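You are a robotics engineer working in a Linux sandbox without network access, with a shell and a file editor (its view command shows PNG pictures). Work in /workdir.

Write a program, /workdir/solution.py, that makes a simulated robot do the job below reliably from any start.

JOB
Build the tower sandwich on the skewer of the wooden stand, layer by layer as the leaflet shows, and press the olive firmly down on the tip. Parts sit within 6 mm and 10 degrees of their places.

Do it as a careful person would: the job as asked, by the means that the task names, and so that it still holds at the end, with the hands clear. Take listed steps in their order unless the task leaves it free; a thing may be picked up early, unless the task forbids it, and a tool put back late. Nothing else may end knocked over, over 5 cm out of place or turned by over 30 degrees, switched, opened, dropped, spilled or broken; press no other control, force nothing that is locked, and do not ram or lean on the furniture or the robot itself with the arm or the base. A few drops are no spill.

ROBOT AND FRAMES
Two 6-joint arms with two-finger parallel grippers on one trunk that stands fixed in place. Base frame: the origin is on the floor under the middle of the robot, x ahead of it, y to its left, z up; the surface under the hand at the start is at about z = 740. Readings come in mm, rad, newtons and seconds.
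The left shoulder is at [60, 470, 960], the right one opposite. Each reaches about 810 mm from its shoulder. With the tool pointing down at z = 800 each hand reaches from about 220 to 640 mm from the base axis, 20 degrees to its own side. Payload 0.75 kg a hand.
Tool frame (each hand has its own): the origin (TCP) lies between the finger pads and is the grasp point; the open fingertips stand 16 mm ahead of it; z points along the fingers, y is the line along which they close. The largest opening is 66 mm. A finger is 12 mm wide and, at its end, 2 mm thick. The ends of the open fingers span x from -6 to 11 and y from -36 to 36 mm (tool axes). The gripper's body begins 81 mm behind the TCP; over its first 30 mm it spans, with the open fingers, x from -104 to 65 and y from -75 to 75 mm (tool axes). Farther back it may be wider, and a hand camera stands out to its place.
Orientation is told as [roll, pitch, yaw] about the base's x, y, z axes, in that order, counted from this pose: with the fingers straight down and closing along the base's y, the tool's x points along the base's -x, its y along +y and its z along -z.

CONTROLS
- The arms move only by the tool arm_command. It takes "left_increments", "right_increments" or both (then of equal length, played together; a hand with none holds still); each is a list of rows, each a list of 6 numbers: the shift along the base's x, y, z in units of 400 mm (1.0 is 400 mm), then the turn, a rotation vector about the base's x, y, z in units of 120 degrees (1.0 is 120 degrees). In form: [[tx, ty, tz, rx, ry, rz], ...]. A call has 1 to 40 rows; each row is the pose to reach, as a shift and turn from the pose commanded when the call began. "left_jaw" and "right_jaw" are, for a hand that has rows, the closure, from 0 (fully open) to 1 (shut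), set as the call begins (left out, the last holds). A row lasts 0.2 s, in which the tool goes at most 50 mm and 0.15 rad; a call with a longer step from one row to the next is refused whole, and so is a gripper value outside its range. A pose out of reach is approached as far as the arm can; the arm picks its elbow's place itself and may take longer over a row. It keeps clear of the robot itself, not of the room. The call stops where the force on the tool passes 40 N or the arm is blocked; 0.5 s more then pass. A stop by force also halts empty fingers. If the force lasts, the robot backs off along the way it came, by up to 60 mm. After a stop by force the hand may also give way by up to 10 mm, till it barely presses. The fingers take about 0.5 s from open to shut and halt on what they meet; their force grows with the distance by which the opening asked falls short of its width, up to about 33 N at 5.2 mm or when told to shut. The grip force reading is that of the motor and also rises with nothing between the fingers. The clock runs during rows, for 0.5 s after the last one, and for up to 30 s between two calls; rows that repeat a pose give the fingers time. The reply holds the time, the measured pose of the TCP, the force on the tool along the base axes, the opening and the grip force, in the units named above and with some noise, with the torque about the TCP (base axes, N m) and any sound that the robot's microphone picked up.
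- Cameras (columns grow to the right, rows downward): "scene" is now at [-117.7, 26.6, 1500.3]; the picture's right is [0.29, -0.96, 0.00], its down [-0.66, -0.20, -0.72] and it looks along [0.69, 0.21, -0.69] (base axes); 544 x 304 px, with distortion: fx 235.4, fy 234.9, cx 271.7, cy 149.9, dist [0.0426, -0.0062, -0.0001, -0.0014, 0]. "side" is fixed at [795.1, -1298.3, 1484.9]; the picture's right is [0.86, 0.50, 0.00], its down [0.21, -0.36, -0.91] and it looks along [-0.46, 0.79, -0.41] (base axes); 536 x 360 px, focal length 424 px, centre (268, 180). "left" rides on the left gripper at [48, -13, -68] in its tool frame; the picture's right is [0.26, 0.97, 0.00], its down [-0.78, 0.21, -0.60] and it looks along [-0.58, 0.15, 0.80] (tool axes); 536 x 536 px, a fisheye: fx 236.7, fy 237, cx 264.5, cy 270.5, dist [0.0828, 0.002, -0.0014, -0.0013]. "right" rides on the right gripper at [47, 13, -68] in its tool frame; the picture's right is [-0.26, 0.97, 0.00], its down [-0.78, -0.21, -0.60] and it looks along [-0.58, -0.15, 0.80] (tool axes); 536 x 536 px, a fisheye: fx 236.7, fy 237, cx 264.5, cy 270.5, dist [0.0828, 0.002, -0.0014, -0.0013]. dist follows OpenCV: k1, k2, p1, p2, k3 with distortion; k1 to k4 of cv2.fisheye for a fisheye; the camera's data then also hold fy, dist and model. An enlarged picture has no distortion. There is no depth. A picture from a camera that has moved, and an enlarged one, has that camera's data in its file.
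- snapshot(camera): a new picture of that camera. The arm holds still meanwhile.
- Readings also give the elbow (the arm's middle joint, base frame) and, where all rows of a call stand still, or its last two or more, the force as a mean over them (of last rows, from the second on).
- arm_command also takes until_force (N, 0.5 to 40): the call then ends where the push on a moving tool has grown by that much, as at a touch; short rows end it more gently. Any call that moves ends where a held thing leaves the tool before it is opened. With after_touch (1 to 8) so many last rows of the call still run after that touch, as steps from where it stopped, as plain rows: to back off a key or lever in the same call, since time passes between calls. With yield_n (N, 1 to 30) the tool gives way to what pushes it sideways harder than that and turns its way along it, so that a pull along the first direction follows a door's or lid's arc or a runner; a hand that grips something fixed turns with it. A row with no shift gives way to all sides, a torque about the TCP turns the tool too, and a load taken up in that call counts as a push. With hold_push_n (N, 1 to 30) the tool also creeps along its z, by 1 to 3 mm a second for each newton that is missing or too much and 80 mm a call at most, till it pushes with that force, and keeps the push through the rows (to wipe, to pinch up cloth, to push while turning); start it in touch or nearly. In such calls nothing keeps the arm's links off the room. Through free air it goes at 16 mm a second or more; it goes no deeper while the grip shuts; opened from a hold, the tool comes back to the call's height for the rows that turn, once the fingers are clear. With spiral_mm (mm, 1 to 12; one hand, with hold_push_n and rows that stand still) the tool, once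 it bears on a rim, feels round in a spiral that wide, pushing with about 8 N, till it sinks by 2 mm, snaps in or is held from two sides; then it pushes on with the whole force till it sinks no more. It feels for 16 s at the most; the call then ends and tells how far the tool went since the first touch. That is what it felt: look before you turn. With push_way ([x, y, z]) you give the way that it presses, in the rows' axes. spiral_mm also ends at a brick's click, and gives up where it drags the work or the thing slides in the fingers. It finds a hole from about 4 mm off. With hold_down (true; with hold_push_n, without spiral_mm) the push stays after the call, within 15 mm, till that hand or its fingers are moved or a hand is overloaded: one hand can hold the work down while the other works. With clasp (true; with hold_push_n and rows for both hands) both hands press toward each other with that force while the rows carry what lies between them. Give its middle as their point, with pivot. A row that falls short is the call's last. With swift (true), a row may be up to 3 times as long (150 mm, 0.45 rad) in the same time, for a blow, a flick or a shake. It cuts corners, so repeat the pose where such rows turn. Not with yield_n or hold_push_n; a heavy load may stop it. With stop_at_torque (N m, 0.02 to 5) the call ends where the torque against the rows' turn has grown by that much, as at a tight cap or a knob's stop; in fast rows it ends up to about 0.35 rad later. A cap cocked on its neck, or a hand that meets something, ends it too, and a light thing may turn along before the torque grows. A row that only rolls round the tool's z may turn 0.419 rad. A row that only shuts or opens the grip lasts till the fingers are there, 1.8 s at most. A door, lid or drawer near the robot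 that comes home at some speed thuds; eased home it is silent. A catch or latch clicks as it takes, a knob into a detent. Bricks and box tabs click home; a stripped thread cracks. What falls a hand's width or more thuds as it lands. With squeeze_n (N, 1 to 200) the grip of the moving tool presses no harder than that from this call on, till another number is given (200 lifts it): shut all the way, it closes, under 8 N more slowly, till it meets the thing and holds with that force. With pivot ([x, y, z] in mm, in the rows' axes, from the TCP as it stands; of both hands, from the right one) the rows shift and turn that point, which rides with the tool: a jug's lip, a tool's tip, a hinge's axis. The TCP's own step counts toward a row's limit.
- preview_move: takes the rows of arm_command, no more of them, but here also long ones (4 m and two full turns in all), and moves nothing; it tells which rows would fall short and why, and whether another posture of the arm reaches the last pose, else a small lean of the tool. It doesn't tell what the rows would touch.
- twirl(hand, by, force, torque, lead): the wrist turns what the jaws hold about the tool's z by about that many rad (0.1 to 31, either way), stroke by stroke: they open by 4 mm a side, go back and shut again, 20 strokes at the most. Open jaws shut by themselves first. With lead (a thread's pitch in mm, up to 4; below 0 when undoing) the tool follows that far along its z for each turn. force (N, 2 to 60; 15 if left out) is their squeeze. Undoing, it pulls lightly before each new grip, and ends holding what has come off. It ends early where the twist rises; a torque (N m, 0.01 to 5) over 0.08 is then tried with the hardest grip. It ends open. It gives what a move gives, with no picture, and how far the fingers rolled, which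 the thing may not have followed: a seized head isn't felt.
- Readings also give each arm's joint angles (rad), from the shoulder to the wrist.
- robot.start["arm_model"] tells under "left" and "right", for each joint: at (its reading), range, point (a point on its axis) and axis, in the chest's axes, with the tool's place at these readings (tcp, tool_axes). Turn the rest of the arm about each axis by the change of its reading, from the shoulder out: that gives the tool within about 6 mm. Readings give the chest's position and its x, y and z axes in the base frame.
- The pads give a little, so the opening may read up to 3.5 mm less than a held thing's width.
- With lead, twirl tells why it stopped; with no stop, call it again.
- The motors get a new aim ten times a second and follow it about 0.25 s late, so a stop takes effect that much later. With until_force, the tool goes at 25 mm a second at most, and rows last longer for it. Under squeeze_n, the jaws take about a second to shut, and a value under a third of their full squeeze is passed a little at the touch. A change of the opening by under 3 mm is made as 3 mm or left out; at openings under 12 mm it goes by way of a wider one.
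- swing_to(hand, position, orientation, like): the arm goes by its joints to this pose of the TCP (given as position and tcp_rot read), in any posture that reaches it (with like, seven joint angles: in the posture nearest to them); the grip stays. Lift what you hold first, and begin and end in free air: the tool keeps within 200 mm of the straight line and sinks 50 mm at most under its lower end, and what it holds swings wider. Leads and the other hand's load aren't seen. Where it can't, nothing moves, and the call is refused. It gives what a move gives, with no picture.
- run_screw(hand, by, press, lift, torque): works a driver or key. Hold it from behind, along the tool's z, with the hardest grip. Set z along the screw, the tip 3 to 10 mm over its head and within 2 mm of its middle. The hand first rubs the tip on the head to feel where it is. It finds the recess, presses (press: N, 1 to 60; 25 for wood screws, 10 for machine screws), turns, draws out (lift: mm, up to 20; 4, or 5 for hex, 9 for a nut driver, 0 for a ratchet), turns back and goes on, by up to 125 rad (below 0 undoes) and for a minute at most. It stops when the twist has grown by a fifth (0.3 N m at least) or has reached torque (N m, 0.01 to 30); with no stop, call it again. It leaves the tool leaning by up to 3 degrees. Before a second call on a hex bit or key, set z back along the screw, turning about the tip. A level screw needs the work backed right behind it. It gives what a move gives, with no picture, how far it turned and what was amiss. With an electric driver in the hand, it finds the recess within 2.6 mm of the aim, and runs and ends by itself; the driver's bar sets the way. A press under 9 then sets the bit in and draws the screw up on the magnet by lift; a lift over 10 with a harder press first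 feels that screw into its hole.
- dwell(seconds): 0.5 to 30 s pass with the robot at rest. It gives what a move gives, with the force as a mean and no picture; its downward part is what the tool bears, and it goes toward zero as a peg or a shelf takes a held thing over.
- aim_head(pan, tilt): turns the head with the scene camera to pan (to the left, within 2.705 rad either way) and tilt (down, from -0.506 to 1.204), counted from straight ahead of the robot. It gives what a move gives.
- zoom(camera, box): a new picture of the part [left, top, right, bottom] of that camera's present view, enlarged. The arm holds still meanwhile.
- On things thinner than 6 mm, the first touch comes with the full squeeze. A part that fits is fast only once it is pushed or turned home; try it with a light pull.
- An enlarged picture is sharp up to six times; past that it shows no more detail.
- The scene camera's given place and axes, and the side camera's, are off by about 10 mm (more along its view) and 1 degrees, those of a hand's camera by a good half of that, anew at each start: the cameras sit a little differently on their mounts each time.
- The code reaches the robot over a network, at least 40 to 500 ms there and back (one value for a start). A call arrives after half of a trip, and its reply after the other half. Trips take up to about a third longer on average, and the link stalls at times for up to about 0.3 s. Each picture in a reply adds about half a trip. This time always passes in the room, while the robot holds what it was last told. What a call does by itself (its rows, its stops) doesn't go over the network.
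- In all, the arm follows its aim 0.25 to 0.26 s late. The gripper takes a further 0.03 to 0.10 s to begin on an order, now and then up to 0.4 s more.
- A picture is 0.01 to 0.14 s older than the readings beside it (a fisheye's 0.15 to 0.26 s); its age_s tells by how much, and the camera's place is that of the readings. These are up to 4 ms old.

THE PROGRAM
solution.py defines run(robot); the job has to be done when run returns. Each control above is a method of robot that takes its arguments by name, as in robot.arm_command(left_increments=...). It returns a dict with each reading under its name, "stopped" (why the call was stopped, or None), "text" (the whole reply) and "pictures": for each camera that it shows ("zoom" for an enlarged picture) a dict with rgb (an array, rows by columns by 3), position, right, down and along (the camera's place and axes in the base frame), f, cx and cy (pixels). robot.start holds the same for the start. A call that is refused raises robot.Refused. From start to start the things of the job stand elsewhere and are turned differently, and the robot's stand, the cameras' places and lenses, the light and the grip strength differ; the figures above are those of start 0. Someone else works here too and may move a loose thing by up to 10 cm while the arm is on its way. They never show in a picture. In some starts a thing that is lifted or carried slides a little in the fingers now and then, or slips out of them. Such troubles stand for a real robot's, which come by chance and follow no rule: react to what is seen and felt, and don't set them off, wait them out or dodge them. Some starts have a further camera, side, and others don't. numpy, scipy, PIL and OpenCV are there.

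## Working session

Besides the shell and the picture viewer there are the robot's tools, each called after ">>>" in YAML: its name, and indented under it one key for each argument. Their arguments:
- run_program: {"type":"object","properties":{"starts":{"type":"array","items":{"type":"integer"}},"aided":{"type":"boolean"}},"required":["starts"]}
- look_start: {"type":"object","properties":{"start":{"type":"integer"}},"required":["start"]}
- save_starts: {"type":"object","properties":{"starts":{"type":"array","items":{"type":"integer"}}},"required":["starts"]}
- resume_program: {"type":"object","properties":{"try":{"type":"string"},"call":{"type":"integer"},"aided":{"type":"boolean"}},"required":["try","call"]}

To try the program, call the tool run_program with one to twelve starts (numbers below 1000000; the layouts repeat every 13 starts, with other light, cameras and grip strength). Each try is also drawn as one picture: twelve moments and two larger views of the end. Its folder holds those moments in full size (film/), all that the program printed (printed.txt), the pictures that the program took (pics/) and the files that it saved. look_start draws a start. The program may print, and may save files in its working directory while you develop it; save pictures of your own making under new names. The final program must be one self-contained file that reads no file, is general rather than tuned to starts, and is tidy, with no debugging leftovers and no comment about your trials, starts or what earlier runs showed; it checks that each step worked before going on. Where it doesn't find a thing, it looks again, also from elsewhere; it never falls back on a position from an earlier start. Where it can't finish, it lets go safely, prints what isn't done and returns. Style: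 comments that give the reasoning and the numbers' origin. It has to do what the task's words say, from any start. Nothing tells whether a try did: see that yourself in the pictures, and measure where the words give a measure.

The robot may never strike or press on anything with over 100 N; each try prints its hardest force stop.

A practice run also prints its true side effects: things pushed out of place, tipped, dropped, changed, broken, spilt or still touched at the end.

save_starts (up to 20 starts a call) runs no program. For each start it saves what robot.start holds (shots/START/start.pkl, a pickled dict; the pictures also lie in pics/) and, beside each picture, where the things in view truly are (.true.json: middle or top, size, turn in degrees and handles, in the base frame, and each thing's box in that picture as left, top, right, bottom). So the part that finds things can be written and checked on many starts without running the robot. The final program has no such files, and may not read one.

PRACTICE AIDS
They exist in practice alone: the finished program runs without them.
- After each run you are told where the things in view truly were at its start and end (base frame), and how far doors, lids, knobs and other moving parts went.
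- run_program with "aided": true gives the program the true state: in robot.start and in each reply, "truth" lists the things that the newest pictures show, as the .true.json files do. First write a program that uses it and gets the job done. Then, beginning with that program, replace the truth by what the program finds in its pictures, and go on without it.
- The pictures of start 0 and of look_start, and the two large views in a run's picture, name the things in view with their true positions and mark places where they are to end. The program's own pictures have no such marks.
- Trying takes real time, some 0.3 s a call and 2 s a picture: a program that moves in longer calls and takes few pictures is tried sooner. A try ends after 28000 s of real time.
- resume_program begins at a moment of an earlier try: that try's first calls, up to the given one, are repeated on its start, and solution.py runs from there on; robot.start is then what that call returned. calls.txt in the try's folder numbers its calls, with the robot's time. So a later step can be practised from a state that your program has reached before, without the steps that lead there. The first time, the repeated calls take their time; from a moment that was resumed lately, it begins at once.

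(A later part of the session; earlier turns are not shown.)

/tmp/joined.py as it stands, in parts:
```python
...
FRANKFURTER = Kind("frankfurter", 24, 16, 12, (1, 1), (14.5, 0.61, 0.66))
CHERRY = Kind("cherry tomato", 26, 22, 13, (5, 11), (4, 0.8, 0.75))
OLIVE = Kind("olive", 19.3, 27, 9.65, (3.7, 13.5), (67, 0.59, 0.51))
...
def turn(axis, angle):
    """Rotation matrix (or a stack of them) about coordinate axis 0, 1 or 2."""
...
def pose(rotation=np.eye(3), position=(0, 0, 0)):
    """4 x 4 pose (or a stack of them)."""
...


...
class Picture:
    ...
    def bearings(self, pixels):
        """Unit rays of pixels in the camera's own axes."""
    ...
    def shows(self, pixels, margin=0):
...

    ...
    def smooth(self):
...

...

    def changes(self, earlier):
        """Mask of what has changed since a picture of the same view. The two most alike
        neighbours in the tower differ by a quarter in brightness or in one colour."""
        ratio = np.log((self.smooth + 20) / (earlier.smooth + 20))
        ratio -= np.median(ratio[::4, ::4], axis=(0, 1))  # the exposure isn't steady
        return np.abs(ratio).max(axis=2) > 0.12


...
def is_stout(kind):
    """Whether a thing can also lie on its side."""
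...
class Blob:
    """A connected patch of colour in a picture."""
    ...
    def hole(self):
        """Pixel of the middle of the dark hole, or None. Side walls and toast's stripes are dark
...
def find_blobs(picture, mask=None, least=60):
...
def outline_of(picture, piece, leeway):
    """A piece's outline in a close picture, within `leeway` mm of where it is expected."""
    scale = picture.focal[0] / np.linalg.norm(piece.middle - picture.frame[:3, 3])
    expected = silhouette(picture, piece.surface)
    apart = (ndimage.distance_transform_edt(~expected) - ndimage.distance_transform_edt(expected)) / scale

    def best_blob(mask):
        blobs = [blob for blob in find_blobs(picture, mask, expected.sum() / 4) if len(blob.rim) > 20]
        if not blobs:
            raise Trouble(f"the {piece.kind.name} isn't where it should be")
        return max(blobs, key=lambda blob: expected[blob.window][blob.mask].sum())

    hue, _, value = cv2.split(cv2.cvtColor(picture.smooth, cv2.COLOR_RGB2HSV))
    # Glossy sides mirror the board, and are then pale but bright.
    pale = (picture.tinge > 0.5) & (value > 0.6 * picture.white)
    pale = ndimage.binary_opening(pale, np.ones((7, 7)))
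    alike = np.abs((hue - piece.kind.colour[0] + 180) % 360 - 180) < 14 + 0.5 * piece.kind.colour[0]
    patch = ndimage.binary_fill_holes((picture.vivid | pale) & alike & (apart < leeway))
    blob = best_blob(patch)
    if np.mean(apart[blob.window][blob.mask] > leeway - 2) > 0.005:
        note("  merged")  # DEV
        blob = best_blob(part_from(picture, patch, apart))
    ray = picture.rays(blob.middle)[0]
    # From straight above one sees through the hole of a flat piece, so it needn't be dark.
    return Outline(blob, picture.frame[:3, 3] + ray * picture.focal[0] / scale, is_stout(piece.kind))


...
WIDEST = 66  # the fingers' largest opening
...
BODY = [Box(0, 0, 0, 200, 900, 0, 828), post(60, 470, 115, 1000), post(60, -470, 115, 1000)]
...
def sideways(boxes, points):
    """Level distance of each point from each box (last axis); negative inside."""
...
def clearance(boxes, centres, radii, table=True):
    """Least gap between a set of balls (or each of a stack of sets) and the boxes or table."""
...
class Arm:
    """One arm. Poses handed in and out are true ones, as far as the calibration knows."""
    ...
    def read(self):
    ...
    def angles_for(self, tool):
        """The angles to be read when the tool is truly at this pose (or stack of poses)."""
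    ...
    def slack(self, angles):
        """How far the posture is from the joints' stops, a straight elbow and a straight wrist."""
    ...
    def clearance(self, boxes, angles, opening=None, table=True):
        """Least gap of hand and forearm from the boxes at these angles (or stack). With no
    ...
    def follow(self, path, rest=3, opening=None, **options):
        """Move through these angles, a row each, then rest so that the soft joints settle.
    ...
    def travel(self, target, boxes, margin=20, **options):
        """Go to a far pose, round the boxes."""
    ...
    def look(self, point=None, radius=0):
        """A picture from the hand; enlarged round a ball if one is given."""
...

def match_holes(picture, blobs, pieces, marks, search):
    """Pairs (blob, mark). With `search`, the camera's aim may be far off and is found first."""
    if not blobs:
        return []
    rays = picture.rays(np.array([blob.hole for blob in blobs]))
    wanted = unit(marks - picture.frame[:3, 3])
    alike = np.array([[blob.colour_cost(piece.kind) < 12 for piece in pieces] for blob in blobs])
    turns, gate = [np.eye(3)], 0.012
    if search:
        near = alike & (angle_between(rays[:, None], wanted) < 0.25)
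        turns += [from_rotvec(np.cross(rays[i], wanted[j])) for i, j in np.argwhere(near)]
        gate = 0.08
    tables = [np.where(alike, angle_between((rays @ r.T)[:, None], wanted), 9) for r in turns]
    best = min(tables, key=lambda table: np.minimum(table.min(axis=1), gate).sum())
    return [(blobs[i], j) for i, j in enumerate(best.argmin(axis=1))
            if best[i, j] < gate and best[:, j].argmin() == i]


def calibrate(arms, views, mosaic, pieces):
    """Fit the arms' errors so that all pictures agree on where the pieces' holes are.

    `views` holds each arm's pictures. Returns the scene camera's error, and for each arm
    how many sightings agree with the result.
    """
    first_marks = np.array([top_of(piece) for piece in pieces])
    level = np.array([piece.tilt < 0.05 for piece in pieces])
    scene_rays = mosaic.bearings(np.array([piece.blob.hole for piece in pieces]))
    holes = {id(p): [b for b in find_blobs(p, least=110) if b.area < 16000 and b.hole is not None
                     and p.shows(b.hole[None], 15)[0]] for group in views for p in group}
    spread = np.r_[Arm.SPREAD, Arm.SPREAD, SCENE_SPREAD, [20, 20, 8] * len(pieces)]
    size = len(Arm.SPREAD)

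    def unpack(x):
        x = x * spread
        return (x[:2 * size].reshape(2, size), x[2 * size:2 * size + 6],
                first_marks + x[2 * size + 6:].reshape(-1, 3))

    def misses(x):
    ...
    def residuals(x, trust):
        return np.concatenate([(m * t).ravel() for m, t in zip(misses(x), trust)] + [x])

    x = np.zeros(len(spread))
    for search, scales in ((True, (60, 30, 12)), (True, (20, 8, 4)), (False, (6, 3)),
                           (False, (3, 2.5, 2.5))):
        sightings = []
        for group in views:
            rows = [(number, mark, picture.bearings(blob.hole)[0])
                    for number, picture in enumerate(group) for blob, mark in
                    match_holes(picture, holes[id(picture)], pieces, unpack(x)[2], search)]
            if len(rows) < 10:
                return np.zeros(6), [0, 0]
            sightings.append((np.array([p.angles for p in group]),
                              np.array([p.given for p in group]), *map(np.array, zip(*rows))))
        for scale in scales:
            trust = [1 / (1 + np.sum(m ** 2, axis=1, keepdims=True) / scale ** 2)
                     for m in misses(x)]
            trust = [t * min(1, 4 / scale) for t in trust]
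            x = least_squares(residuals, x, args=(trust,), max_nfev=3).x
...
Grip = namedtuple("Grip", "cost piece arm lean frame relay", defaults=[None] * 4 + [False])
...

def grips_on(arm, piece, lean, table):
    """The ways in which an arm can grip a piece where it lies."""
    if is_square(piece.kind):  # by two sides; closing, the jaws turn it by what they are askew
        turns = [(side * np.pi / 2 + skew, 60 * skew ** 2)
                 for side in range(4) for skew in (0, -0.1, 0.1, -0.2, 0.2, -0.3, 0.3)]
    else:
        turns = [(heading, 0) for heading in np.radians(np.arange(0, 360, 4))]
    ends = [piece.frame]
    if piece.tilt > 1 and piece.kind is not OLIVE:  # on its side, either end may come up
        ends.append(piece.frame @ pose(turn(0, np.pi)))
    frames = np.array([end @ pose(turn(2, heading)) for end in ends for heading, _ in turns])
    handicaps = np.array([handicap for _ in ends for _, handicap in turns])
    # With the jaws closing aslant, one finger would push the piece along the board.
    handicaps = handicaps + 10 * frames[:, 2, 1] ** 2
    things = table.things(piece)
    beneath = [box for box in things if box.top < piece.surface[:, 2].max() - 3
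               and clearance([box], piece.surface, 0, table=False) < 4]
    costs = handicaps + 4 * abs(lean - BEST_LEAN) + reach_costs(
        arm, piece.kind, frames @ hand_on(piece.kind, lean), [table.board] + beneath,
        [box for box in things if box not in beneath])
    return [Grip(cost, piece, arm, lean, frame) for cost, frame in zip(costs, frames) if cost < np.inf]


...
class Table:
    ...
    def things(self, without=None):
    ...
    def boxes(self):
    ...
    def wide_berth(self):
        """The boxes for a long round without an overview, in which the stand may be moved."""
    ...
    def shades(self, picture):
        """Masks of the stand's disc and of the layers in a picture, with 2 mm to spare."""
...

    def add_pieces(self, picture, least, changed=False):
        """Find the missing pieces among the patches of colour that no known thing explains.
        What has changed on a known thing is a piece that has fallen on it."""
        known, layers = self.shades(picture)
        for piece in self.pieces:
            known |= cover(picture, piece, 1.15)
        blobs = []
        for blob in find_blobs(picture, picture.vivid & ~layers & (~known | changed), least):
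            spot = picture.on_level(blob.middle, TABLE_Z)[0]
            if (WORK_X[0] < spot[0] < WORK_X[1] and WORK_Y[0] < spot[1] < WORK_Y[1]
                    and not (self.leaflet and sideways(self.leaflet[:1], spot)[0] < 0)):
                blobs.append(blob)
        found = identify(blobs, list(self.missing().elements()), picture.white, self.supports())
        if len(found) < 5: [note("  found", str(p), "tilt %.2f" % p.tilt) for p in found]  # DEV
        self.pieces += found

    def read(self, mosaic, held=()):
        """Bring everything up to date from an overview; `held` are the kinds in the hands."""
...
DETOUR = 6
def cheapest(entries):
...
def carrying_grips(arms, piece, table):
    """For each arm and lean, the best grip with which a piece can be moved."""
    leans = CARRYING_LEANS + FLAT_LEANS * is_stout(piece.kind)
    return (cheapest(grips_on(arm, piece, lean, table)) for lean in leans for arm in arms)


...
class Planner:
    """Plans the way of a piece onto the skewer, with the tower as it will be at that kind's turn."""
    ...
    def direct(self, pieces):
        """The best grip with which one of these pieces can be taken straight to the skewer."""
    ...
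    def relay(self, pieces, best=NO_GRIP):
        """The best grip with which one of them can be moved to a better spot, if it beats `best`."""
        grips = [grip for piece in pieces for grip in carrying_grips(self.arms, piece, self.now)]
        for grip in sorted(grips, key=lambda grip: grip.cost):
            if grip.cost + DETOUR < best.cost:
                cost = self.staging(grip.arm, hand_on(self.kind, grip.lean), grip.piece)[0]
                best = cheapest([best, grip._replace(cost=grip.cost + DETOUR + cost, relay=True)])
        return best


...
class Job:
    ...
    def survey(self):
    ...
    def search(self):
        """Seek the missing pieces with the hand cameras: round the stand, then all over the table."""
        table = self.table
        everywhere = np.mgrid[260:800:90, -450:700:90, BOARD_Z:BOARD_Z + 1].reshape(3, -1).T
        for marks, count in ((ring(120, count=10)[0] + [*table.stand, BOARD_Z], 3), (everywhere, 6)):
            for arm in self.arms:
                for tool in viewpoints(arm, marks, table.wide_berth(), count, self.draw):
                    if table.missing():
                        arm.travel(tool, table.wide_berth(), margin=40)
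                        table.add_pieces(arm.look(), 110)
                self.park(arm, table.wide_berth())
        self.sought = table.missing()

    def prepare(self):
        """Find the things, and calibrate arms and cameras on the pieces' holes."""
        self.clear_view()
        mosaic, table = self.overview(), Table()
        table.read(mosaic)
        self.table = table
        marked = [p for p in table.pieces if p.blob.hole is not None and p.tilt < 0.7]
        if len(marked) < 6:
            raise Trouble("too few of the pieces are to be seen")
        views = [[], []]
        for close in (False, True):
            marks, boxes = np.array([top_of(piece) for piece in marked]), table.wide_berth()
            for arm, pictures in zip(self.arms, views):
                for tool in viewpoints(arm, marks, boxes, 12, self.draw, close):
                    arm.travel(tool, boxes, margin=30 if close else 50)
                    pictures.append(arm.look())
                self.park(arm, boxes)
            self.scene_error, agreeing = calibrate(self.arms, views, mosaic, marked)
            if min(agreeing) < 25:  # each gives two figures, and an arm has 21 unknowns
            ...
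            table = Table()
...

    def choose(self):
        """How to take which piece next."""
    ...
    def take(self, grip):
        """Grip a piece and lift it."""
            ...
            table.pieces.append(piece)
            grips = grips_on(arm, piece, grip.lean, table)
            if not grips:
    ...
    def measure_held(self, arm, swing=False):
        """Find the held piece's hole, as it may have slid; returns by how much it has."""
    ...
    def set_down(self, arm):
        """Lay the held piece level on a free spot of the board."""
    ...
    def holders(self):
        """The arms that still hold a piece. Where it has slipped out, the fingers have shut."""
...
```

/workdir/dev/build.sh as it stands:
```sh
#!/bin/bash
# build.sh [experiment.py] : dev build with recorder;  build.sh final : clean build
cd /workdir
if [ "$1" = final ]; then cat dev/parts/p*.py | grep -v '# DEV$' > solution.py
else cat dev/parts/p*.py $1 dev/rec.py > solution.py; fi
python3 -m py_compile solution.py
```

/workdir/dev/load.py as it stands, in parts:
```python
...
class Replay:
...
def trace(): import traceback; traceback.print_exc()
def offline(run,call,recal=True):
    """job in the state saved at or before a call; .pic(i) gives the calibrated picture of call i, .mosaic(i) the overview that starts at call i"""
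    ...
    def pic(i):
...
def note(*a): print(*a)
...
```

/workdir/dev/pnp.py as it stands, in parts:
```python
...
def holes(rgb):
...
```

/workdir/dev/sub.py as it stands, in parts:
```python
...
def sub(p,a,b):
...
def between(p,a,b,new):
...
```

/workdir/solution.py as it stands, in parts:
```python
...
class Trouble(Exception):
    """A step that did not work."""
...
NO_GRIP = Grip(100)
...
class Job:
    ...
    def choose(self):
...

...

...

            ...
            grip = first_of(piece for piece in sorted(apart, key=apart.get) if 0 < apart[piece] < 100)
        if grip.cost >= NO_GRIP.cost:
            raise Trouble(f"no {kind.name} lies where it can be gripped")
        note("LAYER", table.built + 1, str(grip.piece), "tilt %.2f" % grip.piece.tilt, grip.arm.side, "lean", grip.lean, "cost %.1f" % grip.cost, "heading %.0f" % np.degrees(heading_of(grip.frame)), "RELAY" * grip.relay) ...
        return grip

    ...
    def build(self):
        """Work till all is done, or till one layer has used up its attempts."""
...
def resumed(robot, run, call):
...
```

View /workdir/dev/out/m.png

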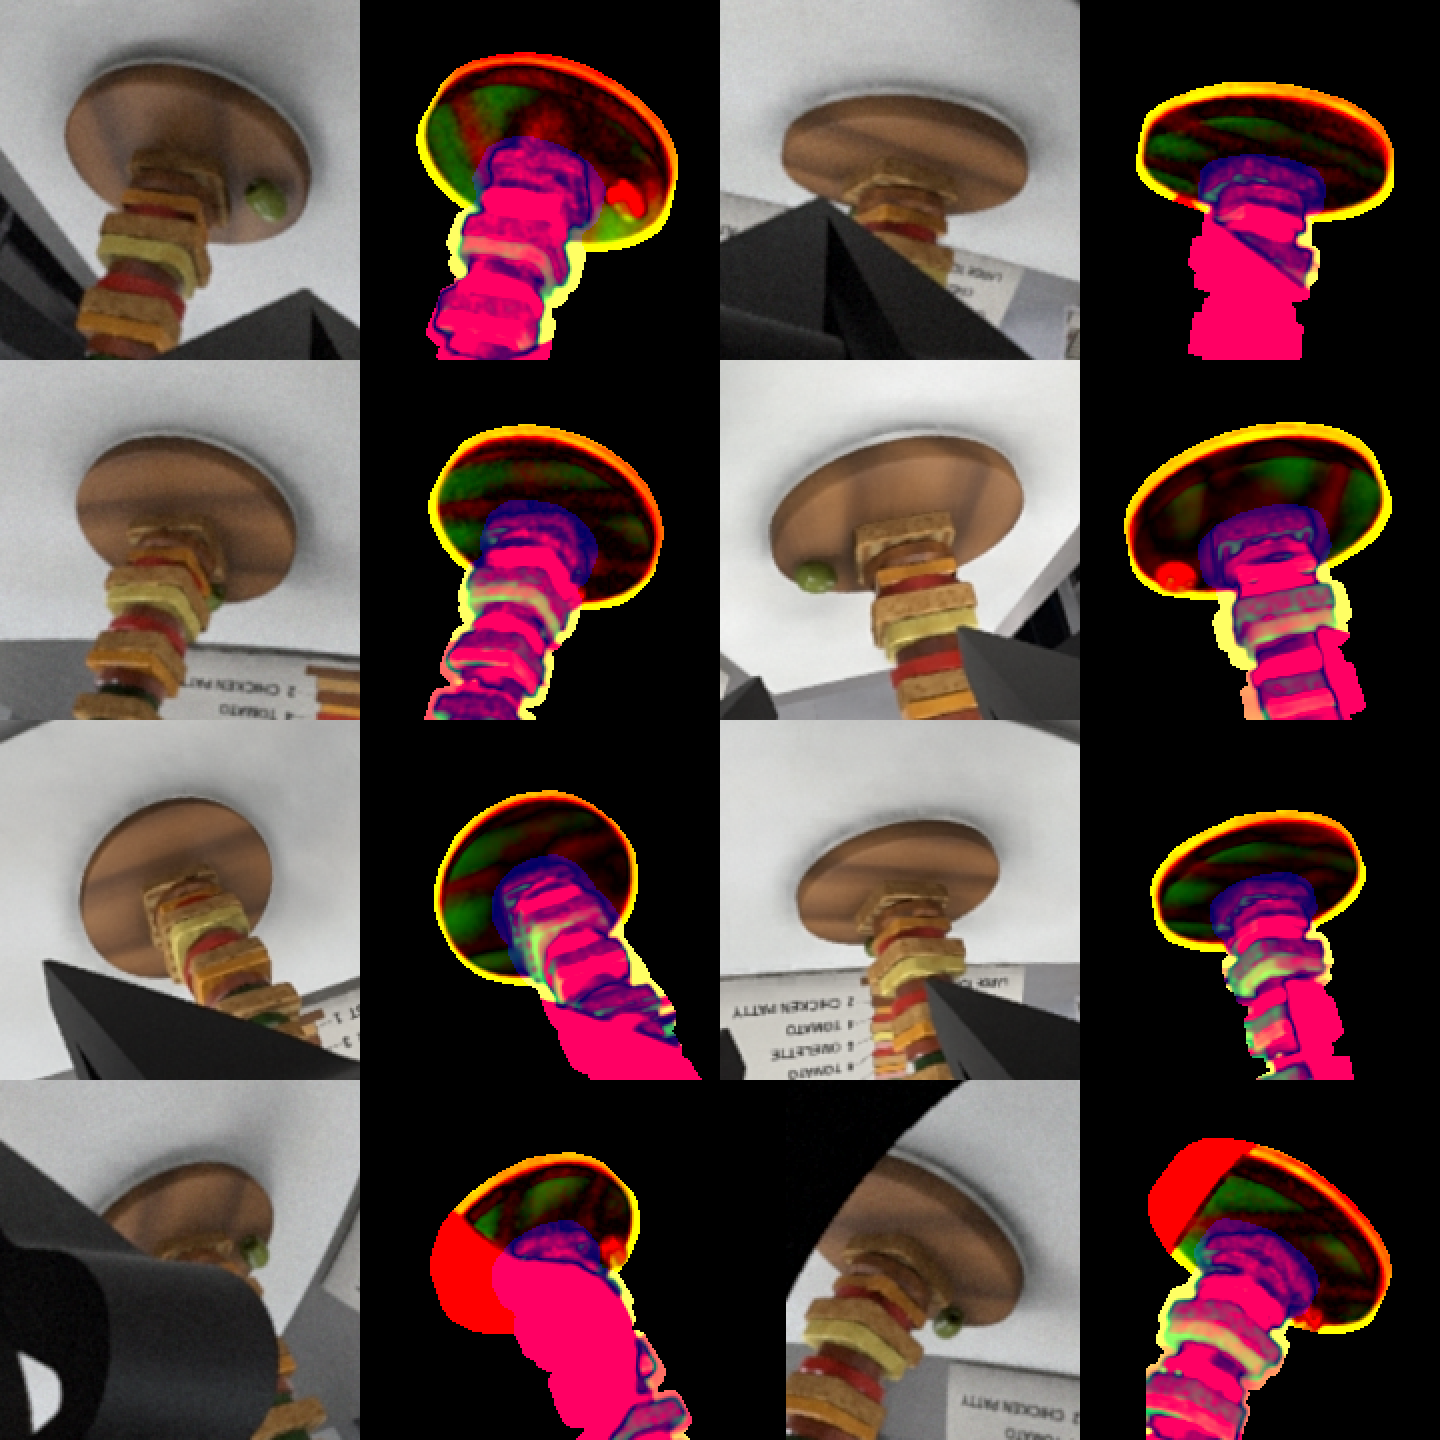

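```bash
cd /workdir && nproc; free -m; cat /sys/fs/cgroup/memory.max 2>/dev/null; cp -r dev/parts dev/parts_c6; cat dev/sub.py; cat dev/brief.sh; grep -n "hsv\|HSV" dev/parts/*.py
```

```text
2
               total        used        free      shared  buff/cache   available
Mem:            3984         367        3358          13         503        3617
Swap:              0           0           0
import glob
def sub(p,a,b):
    p=(glob.glob('/workdir/dev/parts/'+p+'*.py') or ['/workdir/dev/'+p])[0]; s=open(p).read(); assert s.count(a)==1,(p,a,s.count(a)); open(p,'w').write(s.replace(a,b))
def between(p,a,b,new):
    p=(glob.glob('/workdir/dev/parts/'+p+'*.py') or ['/workdir/dev/'+p])[0]; s=open(p).read(); assert s.count(a)==1,(p,a,s.count(a)); i=s.index(a); j=s.index(b,i) if b else len(s); open(p,'w').write(s[:i]+new+s[j:])
#!/bin/bash
# brief.sh run : the unusual lines of a log
awk '
/LAYER/ {print; next}
/Trouble|DROP|merged|Error|stopped|short|heard|found|PRESS|press|agreeing|set down/ {print; next}
/ held / {s=$0; gsub(/[\[\]]/," ",s); split(s,a," "); if (a[3]^2+a[4]^2>6 || a[5]<0.55 || a[7]^2>25) print; next}
/ tip / {s=$0; gsub(/[\[\]]/," ",s); split(s,a," "); if (a[3]^2+a[4]^2>3 || a[5]<0.48) print; next}
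/ locate | both / {s=$0; gsub(/[\[\]]/," ",s); split(s,a," "); if (a[3]^2+a[4]^2+a[5]^2>9 || a[9]>1.2) print; next}
/ through | down / {s=$0; gsub(/[\[\]]/," ",s); split(s,a," "); if (a[3]^2+a[4]^2>5 || a[5]^2>20) print; next}
/grown/ {if (($3>0.1 && $3<0.85) || ($3>0.6 && $4>4)) print; next}
/table/ {if ($0 !~ /\[\]/) print; next}
' /workdir/runs/$1/log.txt | cut -c1-170 | if [ "$2" = -l ]; then cat; else awk '/LAYER/ && !/RELAY/ {last=$0; next} {if (last) print last; last=""; print}'; fi
dev/parts/p3_shapes.py:47:        self.hsv = cv2.cvtColor(np.median(inner, axis=0)[None, None], cv2.COLOR_RGB2HSV)[0, 0]
dev/parts/p3_shapes.py:52:        cost = (((self.hsv[0] - hue + 180) % 360 - 180) / (3 + 0.1 * hue)) ** 2
dev/parts/p3_shapes.py:53:        cost += ((self.hsv[1] - saturation) / 0.09) ** 2
dev/parts/p3_shapes.py:54:        return cost + ((np.log(self.hsv[2] / white / brightness) / 0.2) ** 2 if white else 0)
dev/parts/p3_shapes.py:318:    hue, _, value = cv2.split(cv2.cvtColor(picture.smooth, cv2.COLOR_RGB2HSV))
dev/parts/p8_scene.py:95:        note("  grown?", "%.2f %.1f" % (changed[patch.mask].mean(), patch.colour_cost(layer.kind, mosaic.white)), patch.hsv / [1, 1, mosaic.white])  # DEV
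```

```bash
cd /workdir && cat > /tmp/e.py <<'E'
exec(open('/workdir/dev/sub.py').read())
sub('p5','''def match_holes(picture, blobs, pieces, marks, search):
    """Pairs (blob, mark). With `search`, the camera's aim may be far off and is found first."""
    if not blobs:
''','''def only_holes(picture):
    """The picture with its holes found. Its pixels are let go, as four dozen would fill 400 MB."""
    picture.holes = [blob for blob in find_blobs(picture, least=110) if blob.area < 16000
                     and blob.hole is not None and picture.shows(blob.hole[None], 15)[0]]
    del picture.rgb, picture.smooth, picture.tinge, picture.vivid
    return picture


def match_holes(picture, pieces, marks, search):
    """Pairs (blob, mark). With `search`, the camera's aim may be far off and is found first."""
    blobs = picture.holes
    if not blobs:
''')
between('p5','    holes = {id(p):','    spread = np.r_[Arm.SPREAD','')
sub('p5','''            rows = [(number, mark, picture.bearings(blob.hole)[0])
                    for number, picture in enumerate(group) for blob, mark in
                    match_holes(picture, holes[id(picture)], pieces, unpack(x)[2], search)]
''','''            rows = [(number, mark, picture.bearings(blob.hole)[0])
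                    for number, picture in enumerate(group)
                    for blob, mark in match_holes(picture, pieces, unpack(x)[2], search)]
''')
sub('pa','pictures.append(arm.look())','pictures.append(only_holes(arm.look()))')
sub('p2','''    def changes(self, earlier):''','''    def hue_apart(self, hue):
        """By how many degrees each pixel's hue differs from this one."""
        return np.abs((cv2.cvtColor(self.smooth, cv2.COLOR_RGB2HSV)[..., 0] - hue + 180) % 360 - 180)

    def changes(self, earlier):''')
between('p3','    hue, _, value = cv2.split','    patch = ndimage.binary_fill_holes((picture.vivid | pale)','''    # Glossy sides mirror the board, and are then pale but bright.
    pale = (picture.tinge > 0.5) & (picture.smooth.max(axis=2) > 0.6 * picture.white)
    pale = ndimage.binary_opening(pale, np.ones((7, 7)))
    alike = picture.hue_apart(piece.kind.colour[0]) < 14 + 0.5 * piece.kind.colour[0]
''')
sub('p8','''    def add_pieces(self, picture, least, changed=False):
        """Find the missing pieces among the patches of colour that no known thing explains.
        What has changed on a known thing is a piece that has fallen on it."""
        known, layers = self.shades(picture)
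''','''    def not_wood(self, picture):
        """Mask of what lies on the stand's disc. Gloss and shadow leave the wood's hue within
        3 degrees; toast, the most alike of what the tower can hide, is 7 degrees from it."""
        disc, layers = self.shades(picture)
        wood = np.argwhere(disc & ~layers & picture.vivid)
        if not len(wood):
            return False
        hue = Blob(picture, np.s_[0:, 0:], disc & ~layers & picture.vivid).hsv[0]
        return ndimage.binary_opening(disc & (picture.hue_apart(hue) > 4), np.ones((5, 5)))

    def add_pieces(self, picture, least, strange):
        """Find the missing pieces among the patches of colour that no known thing explains.
        What is `strange` on a known thing is a piece that has fallen on it."""
        known, layers = self.shades(picture)
''')
sub('p8','''        wood = np.argwhere(disc & ~layers & picture.vivid)
        if not len(wood):
            return False
        hue = Blob(picture, np.s_[0:, 0:], disc & ~layers & picture.vivid).hsv[0]
''','''        wood = disc & ~layers & picture.vivid
        hue = Blob(picture, np.s_[0:, 0:], wood).hsv[0] if wood.any() else 0
''')
sub('p8','(~known | changed), least)','(~known | strange), least)')
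sub('pa','''                        arm.travel(tool, table.wide_berth(), margin=40)
                        table.add_pieces(arm.look(), 110)
''','''                        arm.travel(tool, table.wide_berth(), margin=40, opening=WIDEST)
                        picture = arm.look()
                        table.add_pieces(picture, 110, table.not_wood(picture))
''')
# any grip for a piece on its side that is only moved
sub('p7','''def grips_on(arm, piece, lean, table):
    """The ways in which an arm can grip a piece where it lies."""''','''def grips_on(arm, piece, lean, table, relay=False):
    """The ways in which an arm can grip a piece where it lies."""''')
sub('p7','''    ends = [piece.frame]
    if piece.tilt > 1 and piece.kind is not OLIVE:  # on its side, either end may come up
        ends.append(piece.frame @ pose(turn(0, np.pi)))
    frames = np.array([end @ pose(turn(2, heading)) for end in ends for heading, _ in turns])
    handicaps = np.array([handicap for _ in ends for _, handicap in turns])
''','''    ends = [(piece.frame, 0)]
    if piece.tilt > 1 and piece.kind is not OLIVE:  # on its side, either end may come up
        ends.append((piece.frame @ pose(turn(0, np.pi)), 0))
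    if piece.tilt > 1 and is_stout(piece.kind) and relay:  # at worst, it is moved as it lies
        ends.append((pose(position=piece.middle), 10))
    frames = np.array([end @ pose(turn(2, heading)) for end, _ in ends for heading, _ in turns])
    handicaps = np.array([first + second for _, first in ends for _, second in turns])
''')
sub('p7','''    return [Grip(cost, piece, arm, lean, frame) for cost, frame in zip(costs, frames) if cost < np.inf]''',
'''    return [Grip(cost, piece, arm, lean, frame, relay)
            for cost, frame in zip(costs, frames) if cost < np.inf]''')
sub('p9','cheapest(grips_on(arm, piece, lean, table)) for','cheapest(grips_on(arm, piece, lean, table, relay=True)) for')
sub('p9','grip._replace(cost=grip.cost + DETOUR + cost, relay=True)','grip._replace(cost=grip.cost + DETOUR + cost)')
sub('pa','grips = grips_on(arm, piece, grip.lean, table)','grips = grips_on(arm, piece, grip.lean, table, grip.relay)')
E
python3 /tmp/e.py; cat > dev/t41.py <<'E'
exec(open('/workdir/dev/load.py').read())
job=offline('022_start16',841); t=job.table
for c in (843,846,848,851,853,855,858,860,862,864,866,868,871):
    t.pieces=[]
    p=job.pic(c); s=t.not_wood(p); print(c,(s&p.vivid&~t.shades(p)[1]).sum()); t.add_pieces(p,110,s)
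    if t.pieces:
        print(t.pieces[0].axis)
        try: job.choose()
        except Trouble as e: print(e)
job=offline('022_start17',856); print([(str(p),p.axis) for p in job.table.pieces]); job.choose()
E
python3 dev/t41.py
```

```text
843 444
  found olive at (502, 100, 782) tilt 1.57
[-0.4   0.92  0.  ]
LAYER 19 olive at (502, 100, 782) tilt 1.57 left lean -0.3 cost 21.3 heading 44 RELAY
846 0
848 33
851 347
  found olive at (503, 96, 782) tilt 1.57
[-0.61  0.79 -0.  ]
no olive lies where it can be gripped
853 0
855 1
858 58
860 214
  found olive at (497, 103, 785) tilt 0.00
[-0.  0.  1.]
no olive lies where it can be gripped
862 0
864 0
866 150
  found olive at (531, 71, 766) tilt 0.00
[-0. -0.  1.]
no olive lies where it can be gripped
868 0
871 71
[('olive at (598, -6, 762)', array([ 0.93,  0.38, -0.  ]))]
LAYER 19 olive at (598, -6, 762) tilt 1.57 right lean -0.7 cost 17.5 heading -148 RELAY
```

```bash
cd /workdir && cat > /tmp/e.py <<'E'
exec(open('/workdir/dev/sub.py').read())
sub('pa','''        if grip.cost >= NO_GRIP.cost:
            raise Trouble(f"no {kind.name} lies where it can be gripped")
''','''        if grip.cost >= NO_GRIP.cost:  # they may have been seen badly, so they are sought anew
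            table.pieces = [piece for piece in table.pieces if piece not in pieces]
            raise Trouble(f"no {kind.name} lies where it can be gripped")
''')
E
python3 /tmp/e.py
cat > dev/exp_res.py <<'E'


def _run(robot):
    global JOB
    job = resumed(robot, RUN, CALL)
    Job.prepare = lambda self: None
    print("done", job.build())
RUN, CALL = "022_start17", 842
E
grep -n "841\|842\|843" runs/022_start17/calls.txt | cut -c1-120 | head; ls dev/exp*; dev/build.sh dev/exp_res.py; tail -5 solution.py | head -3; grep -n "_run" solution.py
```

```text
841:841 1387.2 s arm_command
842:842 1392.5 s arm_command
843:843 1392.6 s snapshot
dev/exp_drop.py
dev/exp_res.py
        print("real %.0f s" % (time.time() - t), {k: round(v) for k, v in r.t.items()}, "cpu %.0f" % time.process_time(), "MB", __import__("resource").getrusage(0).ru_maxrss // 1024)
def note(*a):
    with open("log.txt", "a") as f: print("%4d" % (len(REC.log) + REC.base), *a, file=f)
2036:def _run(robot):
2094:_run = run
2098:    try: _run(r)
```

```bash
cd /workdir && cat > dev/exp_lying.py <<'E'


# ---- experiment: stout pieces are let fall, and fetched again
def fetch(job, kind):
    table = job.table
    for attempt in range(7):
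        try:
            job.survey()
            if job.holders():
                job.set_down(job.holders()[0]); continue
            if all(p.kind is not kind for p in table.pieces): job.search()
            pieces = [p for p in table.pieces if p.kind is kind]
            planner = Planner(job.arms, table, kind)
            grip = planner.relay(pieces, planner.direct(pieces))
            if grip.cost >= 100:
                table.pieces = [p for p in table.pieces if p not in pieces]
                raise Trouble("no grip")
            note("LAYER", str(grip.piece), "tilt %.2f" % grip.piece.tilt, grip.piece.axis, grip.arm.side, "lean", grip.lean, "cost %.1f" % grip.cost, "RELAY" * grip.relay)
            job.take(grip)
            if grip.relay:
                job.set_down(grip.arm); continue
            job.measure_held(grip.arm, swing=True)
            note("found FETCHED", kind.name, attempt)
            return grip.arm
        except (Trouble, ValueError):
            trace()
    note("found FAILED", kind.name)
def run(robot):
    job = Job(robot); job.prepare(); rng = np.random.default_rng()
    for kind in (OLIVE, OLIVE, OLIVE, FRANKFURTER, FRANKFURTER, CHERRY, CHERRY, OLIVE, OLIVE, OLIVE, FRANKFURTER, CHERRY, OLIVE):
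        arm = fetch(job, kind)
        if not arm: continue
        for _ in range(300):
            spot = np.array([rng.uniform(380, 620), rng.uniform(-150, 330), rng.uniform(790, 830)])
            tool = pose(turn(2, rng.uniform(-3, 3)) @ turn(1, rng.uniform(0.7, 1.6)), spot) @ np.linalg.inv(arm.held.frame)
            a = arm.angles_for(tool)
            if arm.slack(a) > 0.05 and arm.clearance(job.table.boxes() + BODY, a) > 12 and sideways(job.table.things(), spot).min() > 35:
                try: arm.travel(tool, job.table.boxes())
                except Trouble: trace(); continue
                break
        note("DROP", kind.name, (arm.tool @ arm.held.frame)[:3, 3])
        arm.held = None; arm.follow([], 3, 50)
E
dev/build.sh dev/exp_lying.py
```

```text
(no output)
```

>>> run_program:
  starts: [27,28,30,32,34,37]

```text
start 27: the program ran to its end; ended at 706 s after 364 calls; force stops 0; side effects: none; picture: runs/023_start27/film.png
truly, at the start (base frame, mm): wooden skewer stand middle [384.0, 118.0, 874.0], turned -81.0 degrees; large toast square middle [672.0, 383.0, 746.0], turned 153.0 degrees; chicken patty middle [573.0, 295.0, 758.0], turned 19.0 degrees; cheddar square middle [377.0, -94.0, 756.0], turned 174.0 degrees; tomato round middle [588.0, -286.0, 756.0], turned 63.0 degrees; large toast square middle [582.0, 508.0, 758.0], turned -30.0 degrees; omelette square middle [465.0, 245.0, 757.0], turned -91.0 degrees; sausage round middle [497.0, -244.0, 757.0], turned 85.0 degrees; tomato round middle [541.0, -163.0, 756.0], turned -103.0 degrees; medium toast square middle [449.0, 336.0, 758.0], turned -108.0 degrees; cheddar square middle [575.0, 133.0, 756.0], turned -136.0 degrees; sausage round middle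 [429.0, -257.0, 757.0], turned 173.0 degrees; cucumber round middle [335.0, -239.0, 756.0], turned -141.0 degrees; medium toast square middle [445.0, 519.0, 758.0], turned 51.0 degrees; cucumber round middle [335.0, -166.0, 756.0], turned 122.0 degrees; small toast square middle [296.0, 421.0, 757.0], turned -126.0 degrees
truly, at the end (base frame, mm): wooden skewer stand middle [384.0, 118.0, 874.0], turned -81.0 degrees; large toast square middle [672.0, 383.0, 746.0], turned 153.0 degrees; chicken patty middle [573.0, 295.0, 758.0], turned 19.0 degrees; cheddar square middle [377.0, -94.0, 756.0], turned 174.0 degrees; tomato round middle [588.0, -286.0, 756.0], turned 63.0 degrees; large toast square middle [582.0, 508.0, 758.0], turned -30.0 degrees; omelette square middle [465.0, 245.0, 757.0], turned -91.0 degrees; sausage round middle [497.0, -244.0, 757.0], turned 85.0 degrees; tomato round middle [541.0, -163.0, 756.0], turned -103.0 degrees; medium toast square middle [449.0, 336.0, 758.0], turned -108.0 degrees; cheddar square middle [575.0, 133.0, 756.0], turned -136.0 degrees; sausage round middle [429.0, -257.0, 757.0], turned 173.0 degrees; cucumber round middle [335.0, -239.0, 756.0], turned -141.0 degrees; medium toast square middle [445.0, 519.0, 758.0], turned 51.0 degrees; cucumber round middle [335.0, -166.0, 756.0], turned 122.0 degrees; small toast square middle [296.0, 421.0, 757.0], turned -126.0 degrees
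real 633 s {'arm_command': 358, 'aim_head': 1, 'dwell': 1, 'snapshot': 84, 'zoom': 111} cpu 74 MB 442

start 28: the program ran to its end; ended at 856 s after 478 calls; force stops 0; side effects: none; picture: runs/023_start28/film.png
truly, at the start (base frame, mm): wooden skewer stand middle [450.0, 90.0, 874.0], turned -90.0 degrees; large toast square middle [705.0, 395.0, 746.0], turned 20.0 degrees; chicken patty middle [573.0, 150.0, 758.0], turned -103.0 degrees; cheddar square middle [294.0, -53.0, 754.0], turned 129.0 degrees; tomato round middle [535.0, -241.0, 756.0], turned 157.0 degrees; large toast square middle [610.0, 513.0, 758.0], turned 53.0 degrees; omelette square middle [449.0, 230.0, 757.0], turned -114.0 degrees; sausage round middle [611.0, -315.0, 757.0], turned 6.0 degrees; tomato round middle [560.0, -160.0, 756.0], turned -91.0 degrees; medium toast square middle [305.0, 372.0, 758.0], turned -100.0 degrees; cheddar square middle [710.0, -192.0, 744.0], turned 87.0 degrees; sausage round middle [364.0, -219.0, 757.0], turned -100.0 degrees; cucumber round middle [419.0, -307.0, 756.0], turned -5.0 degrees; medium toast square middle [475.0, 419.0, 758.0], turned -43.0 degrees; cucumber round middle [375.0, -160.0, 756.0], turned -86.0 degrees; small toast square middle [314.0, 16.0, 758.0], turned -128.0 degrees
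truly, at the end (base frame, mm): wooden skewer stand middle [450.0, 90.0, 874.0], turned -90.0 degrees; large toast square middle [705.0, 395.0, 746.0], turned 20.0 degrees; chicken patty middle [573.0, 150.0, 758.0], turned -103.0 degrees; cheddar square middle [294.0, -53.0, 754.0], turned 129.0 degrees; tomato round middle [535.0, -241.0, 756.0], turned 157.0 degrees; large toast square middle [610.0, 513.0, 758.0], turned 53.0 degrees; omelette square middle [449.0, 230.0, 757.0], turned -114.0 degrees; sausage round middle [611.0, -315.0, 757.0], turned 6.0 degrees; tomato round middle [560.0, -160.0, 756.0], turned -91.0 degrees; medium toast square middle [305.0, 372.0, 758.0], turned -100.0 degrees; cheddar square middle [710.0, -192.0, 744.0], turned 87.0 degrees; sausage round middle [364.0, -219.0, 757.0], turned -100.0 degrees; cucumber round middle [419.0, -307.0, 756.0], turned -5.0 degrees; medium toast square middle [475.0, 419.0, 758.0], turned -43.0 degrees; cucumber round middle [375.0, -160.0, 756.0], turned -86.0 degrees; small toast square middle [314.0, 16.0, 758.0], turned -128.0 degrees
real 721 s {'arm_command': 412, 'aim_head': 1, 'dwell': 1, 'snapshot': 84, 'zoom': 127} cpu 94 MB 440

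start 30: the program ran to its end; ended at 1107 s after 521 calls; force stops 0; side effects: none; picture: runs/023_start30/film.png
truly, at the start (base frame, mm): wooden skewer stand middle [438.0, 41.0, 874.0], turned -91.0 degrees; large toast square middle [677.0, 368.0, 746.0], turned -16.0 degrees; chicken patty middle [568.0, 125.0, 758.0], turned -171.0 degrees; cheddar square middle [291.0, -118.0, 756.0], turned -23.0 degrees; tomato round middle [608.0, -321.0, 754.0], turned 58.0 degrees; large toast square middle [546.0, 339.0, 758.0], turned -113.0 degrees; omelette square middle [468.0, 204.0, 757.0], turned 125.0 degrees; sausage round middle [474.0, -231.0, 757.0], turned -141.0 degrees; tomato round middle [543.0, -211.0, 756.0], turned -92.0 degrees; medium toast square middle [358.0, 284.0, 758.0], turned 104.0 degrees; cheddar square middle [508.0, -113.0, 756.0], turned 87.0 degrees; sausage round middle [430.0, -363.0, 757.0], turned 164.0 degrees; cucumber round middle [357.0, -358.0, 756.0], turned -108.0 degrees; medium toast square middle [345.0, 414.0, 758.0], turned -12.0 degrees; cucumber round middle [383.0, -280.0, 756.0], turned -64.0 degrees; small toast square middle [297.0, 94.0, 758.0], turned -158.0 degrees
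truly, at the end (base frame, mm): wooden skewer stand middle [438.0, 41.0, 874.0], turned -91.0 degrees; large toast square middle [677.0, 368.0, 746.0], turned -16.0 degrees; chicken patty middle [568.0, 125.0, 758.0], turned -171.0 degrees; cheddar square middle [291.0, -118.0, 756.0], turned -23.0 degrees; tomato round middle [608.0, -321.0, 754.0], turned 58.0 degrees; large toast square middle [546.0, 339.0, 758.0], turned -113.0 degrees; omelette square middle [468.0, 204.0, 757.0], turned 125.0 degrees; sausage round middle [474.0, -231.0, 757.0], turned -141.0 degrees; tomato round middle [543.0, -211.0, 756.0], turned -92.0 degrees; medium toast square middle [358.0, 284.0, 758.0], turned 104.0 degrees; cheddar square middle [508.0, -113.0, 756.0], turned 87.0 degrees; sausage round middle [430.0, -363.0, 757.0], turned 164.0 degrees; cucumber round middle [357.0, -358.0, 756.0], turned -108.0 degrees; medium toast square middle [345.0, 414.0, 758.0], turned -12.0 degrees; cucumber round middle [383.0, -280.0, 756.0], turned -64.0 degrees; small toast square middle [297.0, 94.0, 758.0], turned -158.0 degrees
real 896 s {'arm_command': 464, 'aim_head': 1, 'dwell': 1, 'snapshot': 94, 'zoom': 195} cpu 136 MB 455

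start 32: the program ran to its end; ended at 676 s after 360 calls; force stops 0; side effects: none; picture: runs/023_start32/film.png
truly, at the start (base frame, mm): wooden skewer stand middle [450.0, -2.0, 874.0], turned -115.0 degrees; large toast square middle [600.0, 293.0, 758.0], turned -89.0 degrees; chicken patty middle [608.0, 86.0, 758.0], turned -121.0 degrees; cheddar square middle [438.0, -141.0, 756.0], turned -174.0 degrees; tomato round middle [372.0, -368.0, 756.0], turned 56.0 degrees; large toast square middle [625.0, 472.0, 758.0], turned -50.0 degrees; omelette square middle [506.0, 197.0, 757.0], turned -90.0 degrees; sausage round middle [511.0, -356.0, 757.0], turned -128.0 degrees; tomato round middle [628.0, -223.0, 756.0], turned 165.0 degrees; medium toast square middle [505.0, 292.0, 758.0], turned -89.0 degrees; cheddar square middle [748.0, -283.0, 744.0], turned 32.0 degrees; sausage round middle [465.0, -275.0, 757.0], turned 64.0 degrees; cucumber round middle [655.0, -339.0, 756.0], turned 10.0 degrees; medium toast square middle [426.0, 390.0, 758.0], turned -109.0 degrees; cucumber round middle [381.0, -265.0, 756.0], turned 86.0 degrees; small toast square middle [405.0, 236.0, 758.0], turned 133.0 degrees
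truly, at the end (base frame, mm): wooden skewer stand middle [450.0, -2.0, 874.0], turned -115.0 degrees; large toast square middle [600.0, 293.0, 758.0], turned -89.0 degrees; chicken patty middle [608.0, 86.0, 758.0], turned -121.0 degrees; cheddar square middle [438.0, -141.0, 756.0], turned -174.0 degrees; tomato round middle [372.0, -368.0, 756.0], turned 56.0 degrees; large toast square middle [625.0, 472.0, 758.0], turned -50.0 degrees; omelette square middle [506.0, 197.0, 757.0], turned -90.0 degrees; sausage round middle [511.0, -356.0, 757.0], turned -128.0 degrees; tomato round middle [628.0, -223.0, 756.0], turned 165.0 degrees; medium toast square middle [505.0, 292.0, 758.0], turned -89.0 degrees; cheddar square middle [748.0, -283.0, 744.0], turned 32.0 degrees; sausage round middle [465.0, -275.0, 757.0], turned 64.0 degrees; cucumber round middle [655.0, -339.0, 756.0], turned 10.0 degrees; medium toast square middle [426.0, 390.0, 758.0], turned -109.0 degrees; cucumber round middle [381.0, -265.0, 756.0], turned 86.0 degrees; small toast square middle [405.0, 236.0, 758.0], turned 133.0 degrees
real 587 s {'arm_command': 345, 'aim_head': 1, 'dwell': 1, 'snapshot': 77, 'zoom': 93} cpu 67 MB 442

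start 34: the program ran to its end; ended at 741 s after 380 calls; force stops 0; side effects: none; picture: runs/023_start34/film.png
truly, at the start (base frame, mm): wooden skewer stand middle [442.0, 95.0, 874.0], turned 166.0 degrees; large toast square middle [601.0, 332.0, 758.0], turned -90.0 degrees; chicken patty middle [620.0, 197.0, 758.0], turned -179.0 degrees; cheddar square middle [465.0, -167.0, 756.0], turned 30.0 degrees; tomato round middle [651.0, -316.0, 756.0], turned 68.0 degrees; large toast square middle [531.0, 503.0, 758.0], turned -43.0 degrees; omelette square middle [506.0, 238.0, 757.0], turned -91.0 degrees; sausage round middle [505.0, -296.0, 757.0], turned 1.0 degrees; tomato round middle [636.0, -170.0, 756.0], turned -11.0 degrees; medium toast square middle [345.0, 360.0, 758.0], turned 78.0 degrees; cheddar square middle [606.0, 84.0, 756.0], turned 64.0 degrees; sausage round middle [562.0, -189.0, 757.0], turned -75.0 degrees; cucumber round middle [431.0, -257.0, 756.0], turned 0.0 degrees; medium toast square middle [432.0, 519.0, 758.0], turned -93.0 degrees; cucumber round middle [380.0, -318.0, 756.0], turned -138.0 degrees; small toast square middle [345.0, 479.0, 758.0], turned -87.0 degrees
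truly, at the end (base frame, mm): wooden skewer stand middle [442.0, 95.0, 874.0], turned 166.0 degrees; large toast square middle [601.0, 332.0, 758.0], turned -90.0 degrees; chicken patty middle [620.0, 197.0, 758.0], turned -179.0 degrees; cheddar square middle [465.0, -167.0, 756.0], turned 30.0 degrees; tomato round middle [651.0, -316.0, 756.0], turned 68.0 degrees; large toast square middle [531.0, 503.0, 758.0], turned -43.0 degrees; omelette square middle [506.0, 238.0, 757.0], turned -91.0 degrees; sausage round middle [505.0, -296.0, 757.0], turned 1.0 degrees; tomato round middle [636.0, -170.0, 756.0], turned -11.0 degrees; medium toast square middle [345.0, 360.0, 758.0], turned 78.0 degrees; cheddar square middle [606.0, 84.0, 756.0], turned 64.0 degrees; sausage round middle [562.0, -189.0, 757.0], turned -75.0 degrees; cucumber round middle [431.0, -257.0, 756.0], turned 0.0 degrees; medium toast square middle [432.0, 519.0, 758.0], turned -93.0 degrees; cucumber round middle [380.0, -318.0, 756.0], turned -138.0 degrees; small toast square middle [345.0, 479.0, 758.0], turned -87.0 degrees
real 634 s {'arm_command': 371, 'aim_head': 1, 'dwell': 1, 'snapshot': 84, 'zoom': 99} cpu 74 MB 448

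start 37: the program ran to its end; ended at 0 s after 0 calls; force stops 0; side effects: none; picture: runs/023_start37/film.png
truly, at the start (base frame, mm): wooden skewer stand middle [404.0, 54.0, 874.0], turned 2.0 degrees; large toast square middle [560.0, 340.0, 758.0], turned -90.0 degrees; chicken patty middle [567.0, 202.0, 758.0], turned 5.0 degrees; cheddar square middle [292.0, -96.0, 753.0], turned -99.0 degrees; tomato round middle [599.0, -317.0, 756.0], turned 106.0 degrees; large toast square middle [582.0, 459.0, 758.0], turned 52.0 degrees; omelette square middle [465.0, 245.0, 757.0], turned -91.0 degrees; sausage round middle [488.0, -230.0, 757.0], turned 149.0 degrees; tomato round middle [408.0, -297.0, 756.0], turned 92.0 degrees; medium toast square middle [381.0, 317.0, 758.0], turned 42.0 degrees; cheddar square middle [666.0, -209.0, 744.0], turned -169.0 degrees; sausage round middle [558.0, -195.0, 757.0], turned -81.0 degrees; cucumber round middle [339.0, -240.0, 756.0], turned 53.0 degrees; medium toast square middle [353.0, 509.0, 758.0], turned 5.0 degrees; cucumber round middle [375.0, -160.0, 756.0], turned -86.0 degrees; small toast square middle [313.0, 189.0, 758.0], turned -62.0 degrees
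truly, at the end (base frame, mm): wooden skewer stand middle [404.0, 54.0, 874.0], turned 2.0 degrees; large toast square middle [560.0, 340.0, 758.0], turned -90.0 degrees; chicken patty middle [567.0, 202.0, 758.0], turned 5.0 degrees; cheddar square middle [292.0, -96.0, 753.0], turned -99.0 degrees; tomato round middle [599.0, -317.0, 756.0], turned 106.0 degrees; large toast square middle [582.0, 459.0, 758.0], turned 52.0 degrees; omelette square middle [465.0, 245.0, 757.0], turned -91.0 degrees; sausage round middle [488.0, -230.0, 757.0], turned 149.0 degrees; tomato round middle [408.0, -297.0, 756.0], turned 92.0 degrees; medium toast square middle [381.0, 317.0, 758.0], turned 42.0 degrees; cheddar square middle [666.0, -209.0, 744.0], turned -169.0 degrees; sausage round middle [558.0, -195.0, 757.0], turned -81.0 degrees; cucumber round middle [339.0, -240.0, 756.0], turned 53.0 degrees; medium toast square middle [353.0, 509.0, 758.0], turned 5.0 degrees; cucumber round middle [375.0, -160.0, 756.0], turned -86.0 degrees; small toast square middle [313.0, 189.0, 758.0], turned -62.0 degrees
Traceback (most recent call last):
  File "solution.py", line 2132, in run
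    try: _run(r)
         ~~~~^^^
  File "solution.py", line 2062, in run
    job = Job(robot); job.prepare(); rng = np.random.default_rng()
                      ~~~~~~~~~~~^^
  File "solution.py", line 1728, in prepare
    self.clear_view()
    ~~~~~~~~~~~~~~~^^
  File "solution.py", line 1682, in clear_view
    arm.glide(shifted(arm.tool, UP * max(1090 - arm.tool[2, 3], 0)), rest=0)
    ~~~~~~~~~^^^^^^^^^^^^^^^^^^^^^^^^^^^^^^^^^^^^^^^^^^^^^^^^^^^^^^^^^^^^^^^
  File "solution.py", line 868, in glide
    raise Trouble(f"the {self.side} arm can't reach that far")
<run_path>.Trouble: the left arm can't reach that far
real 0 s {} cpu 1 MB 116
```

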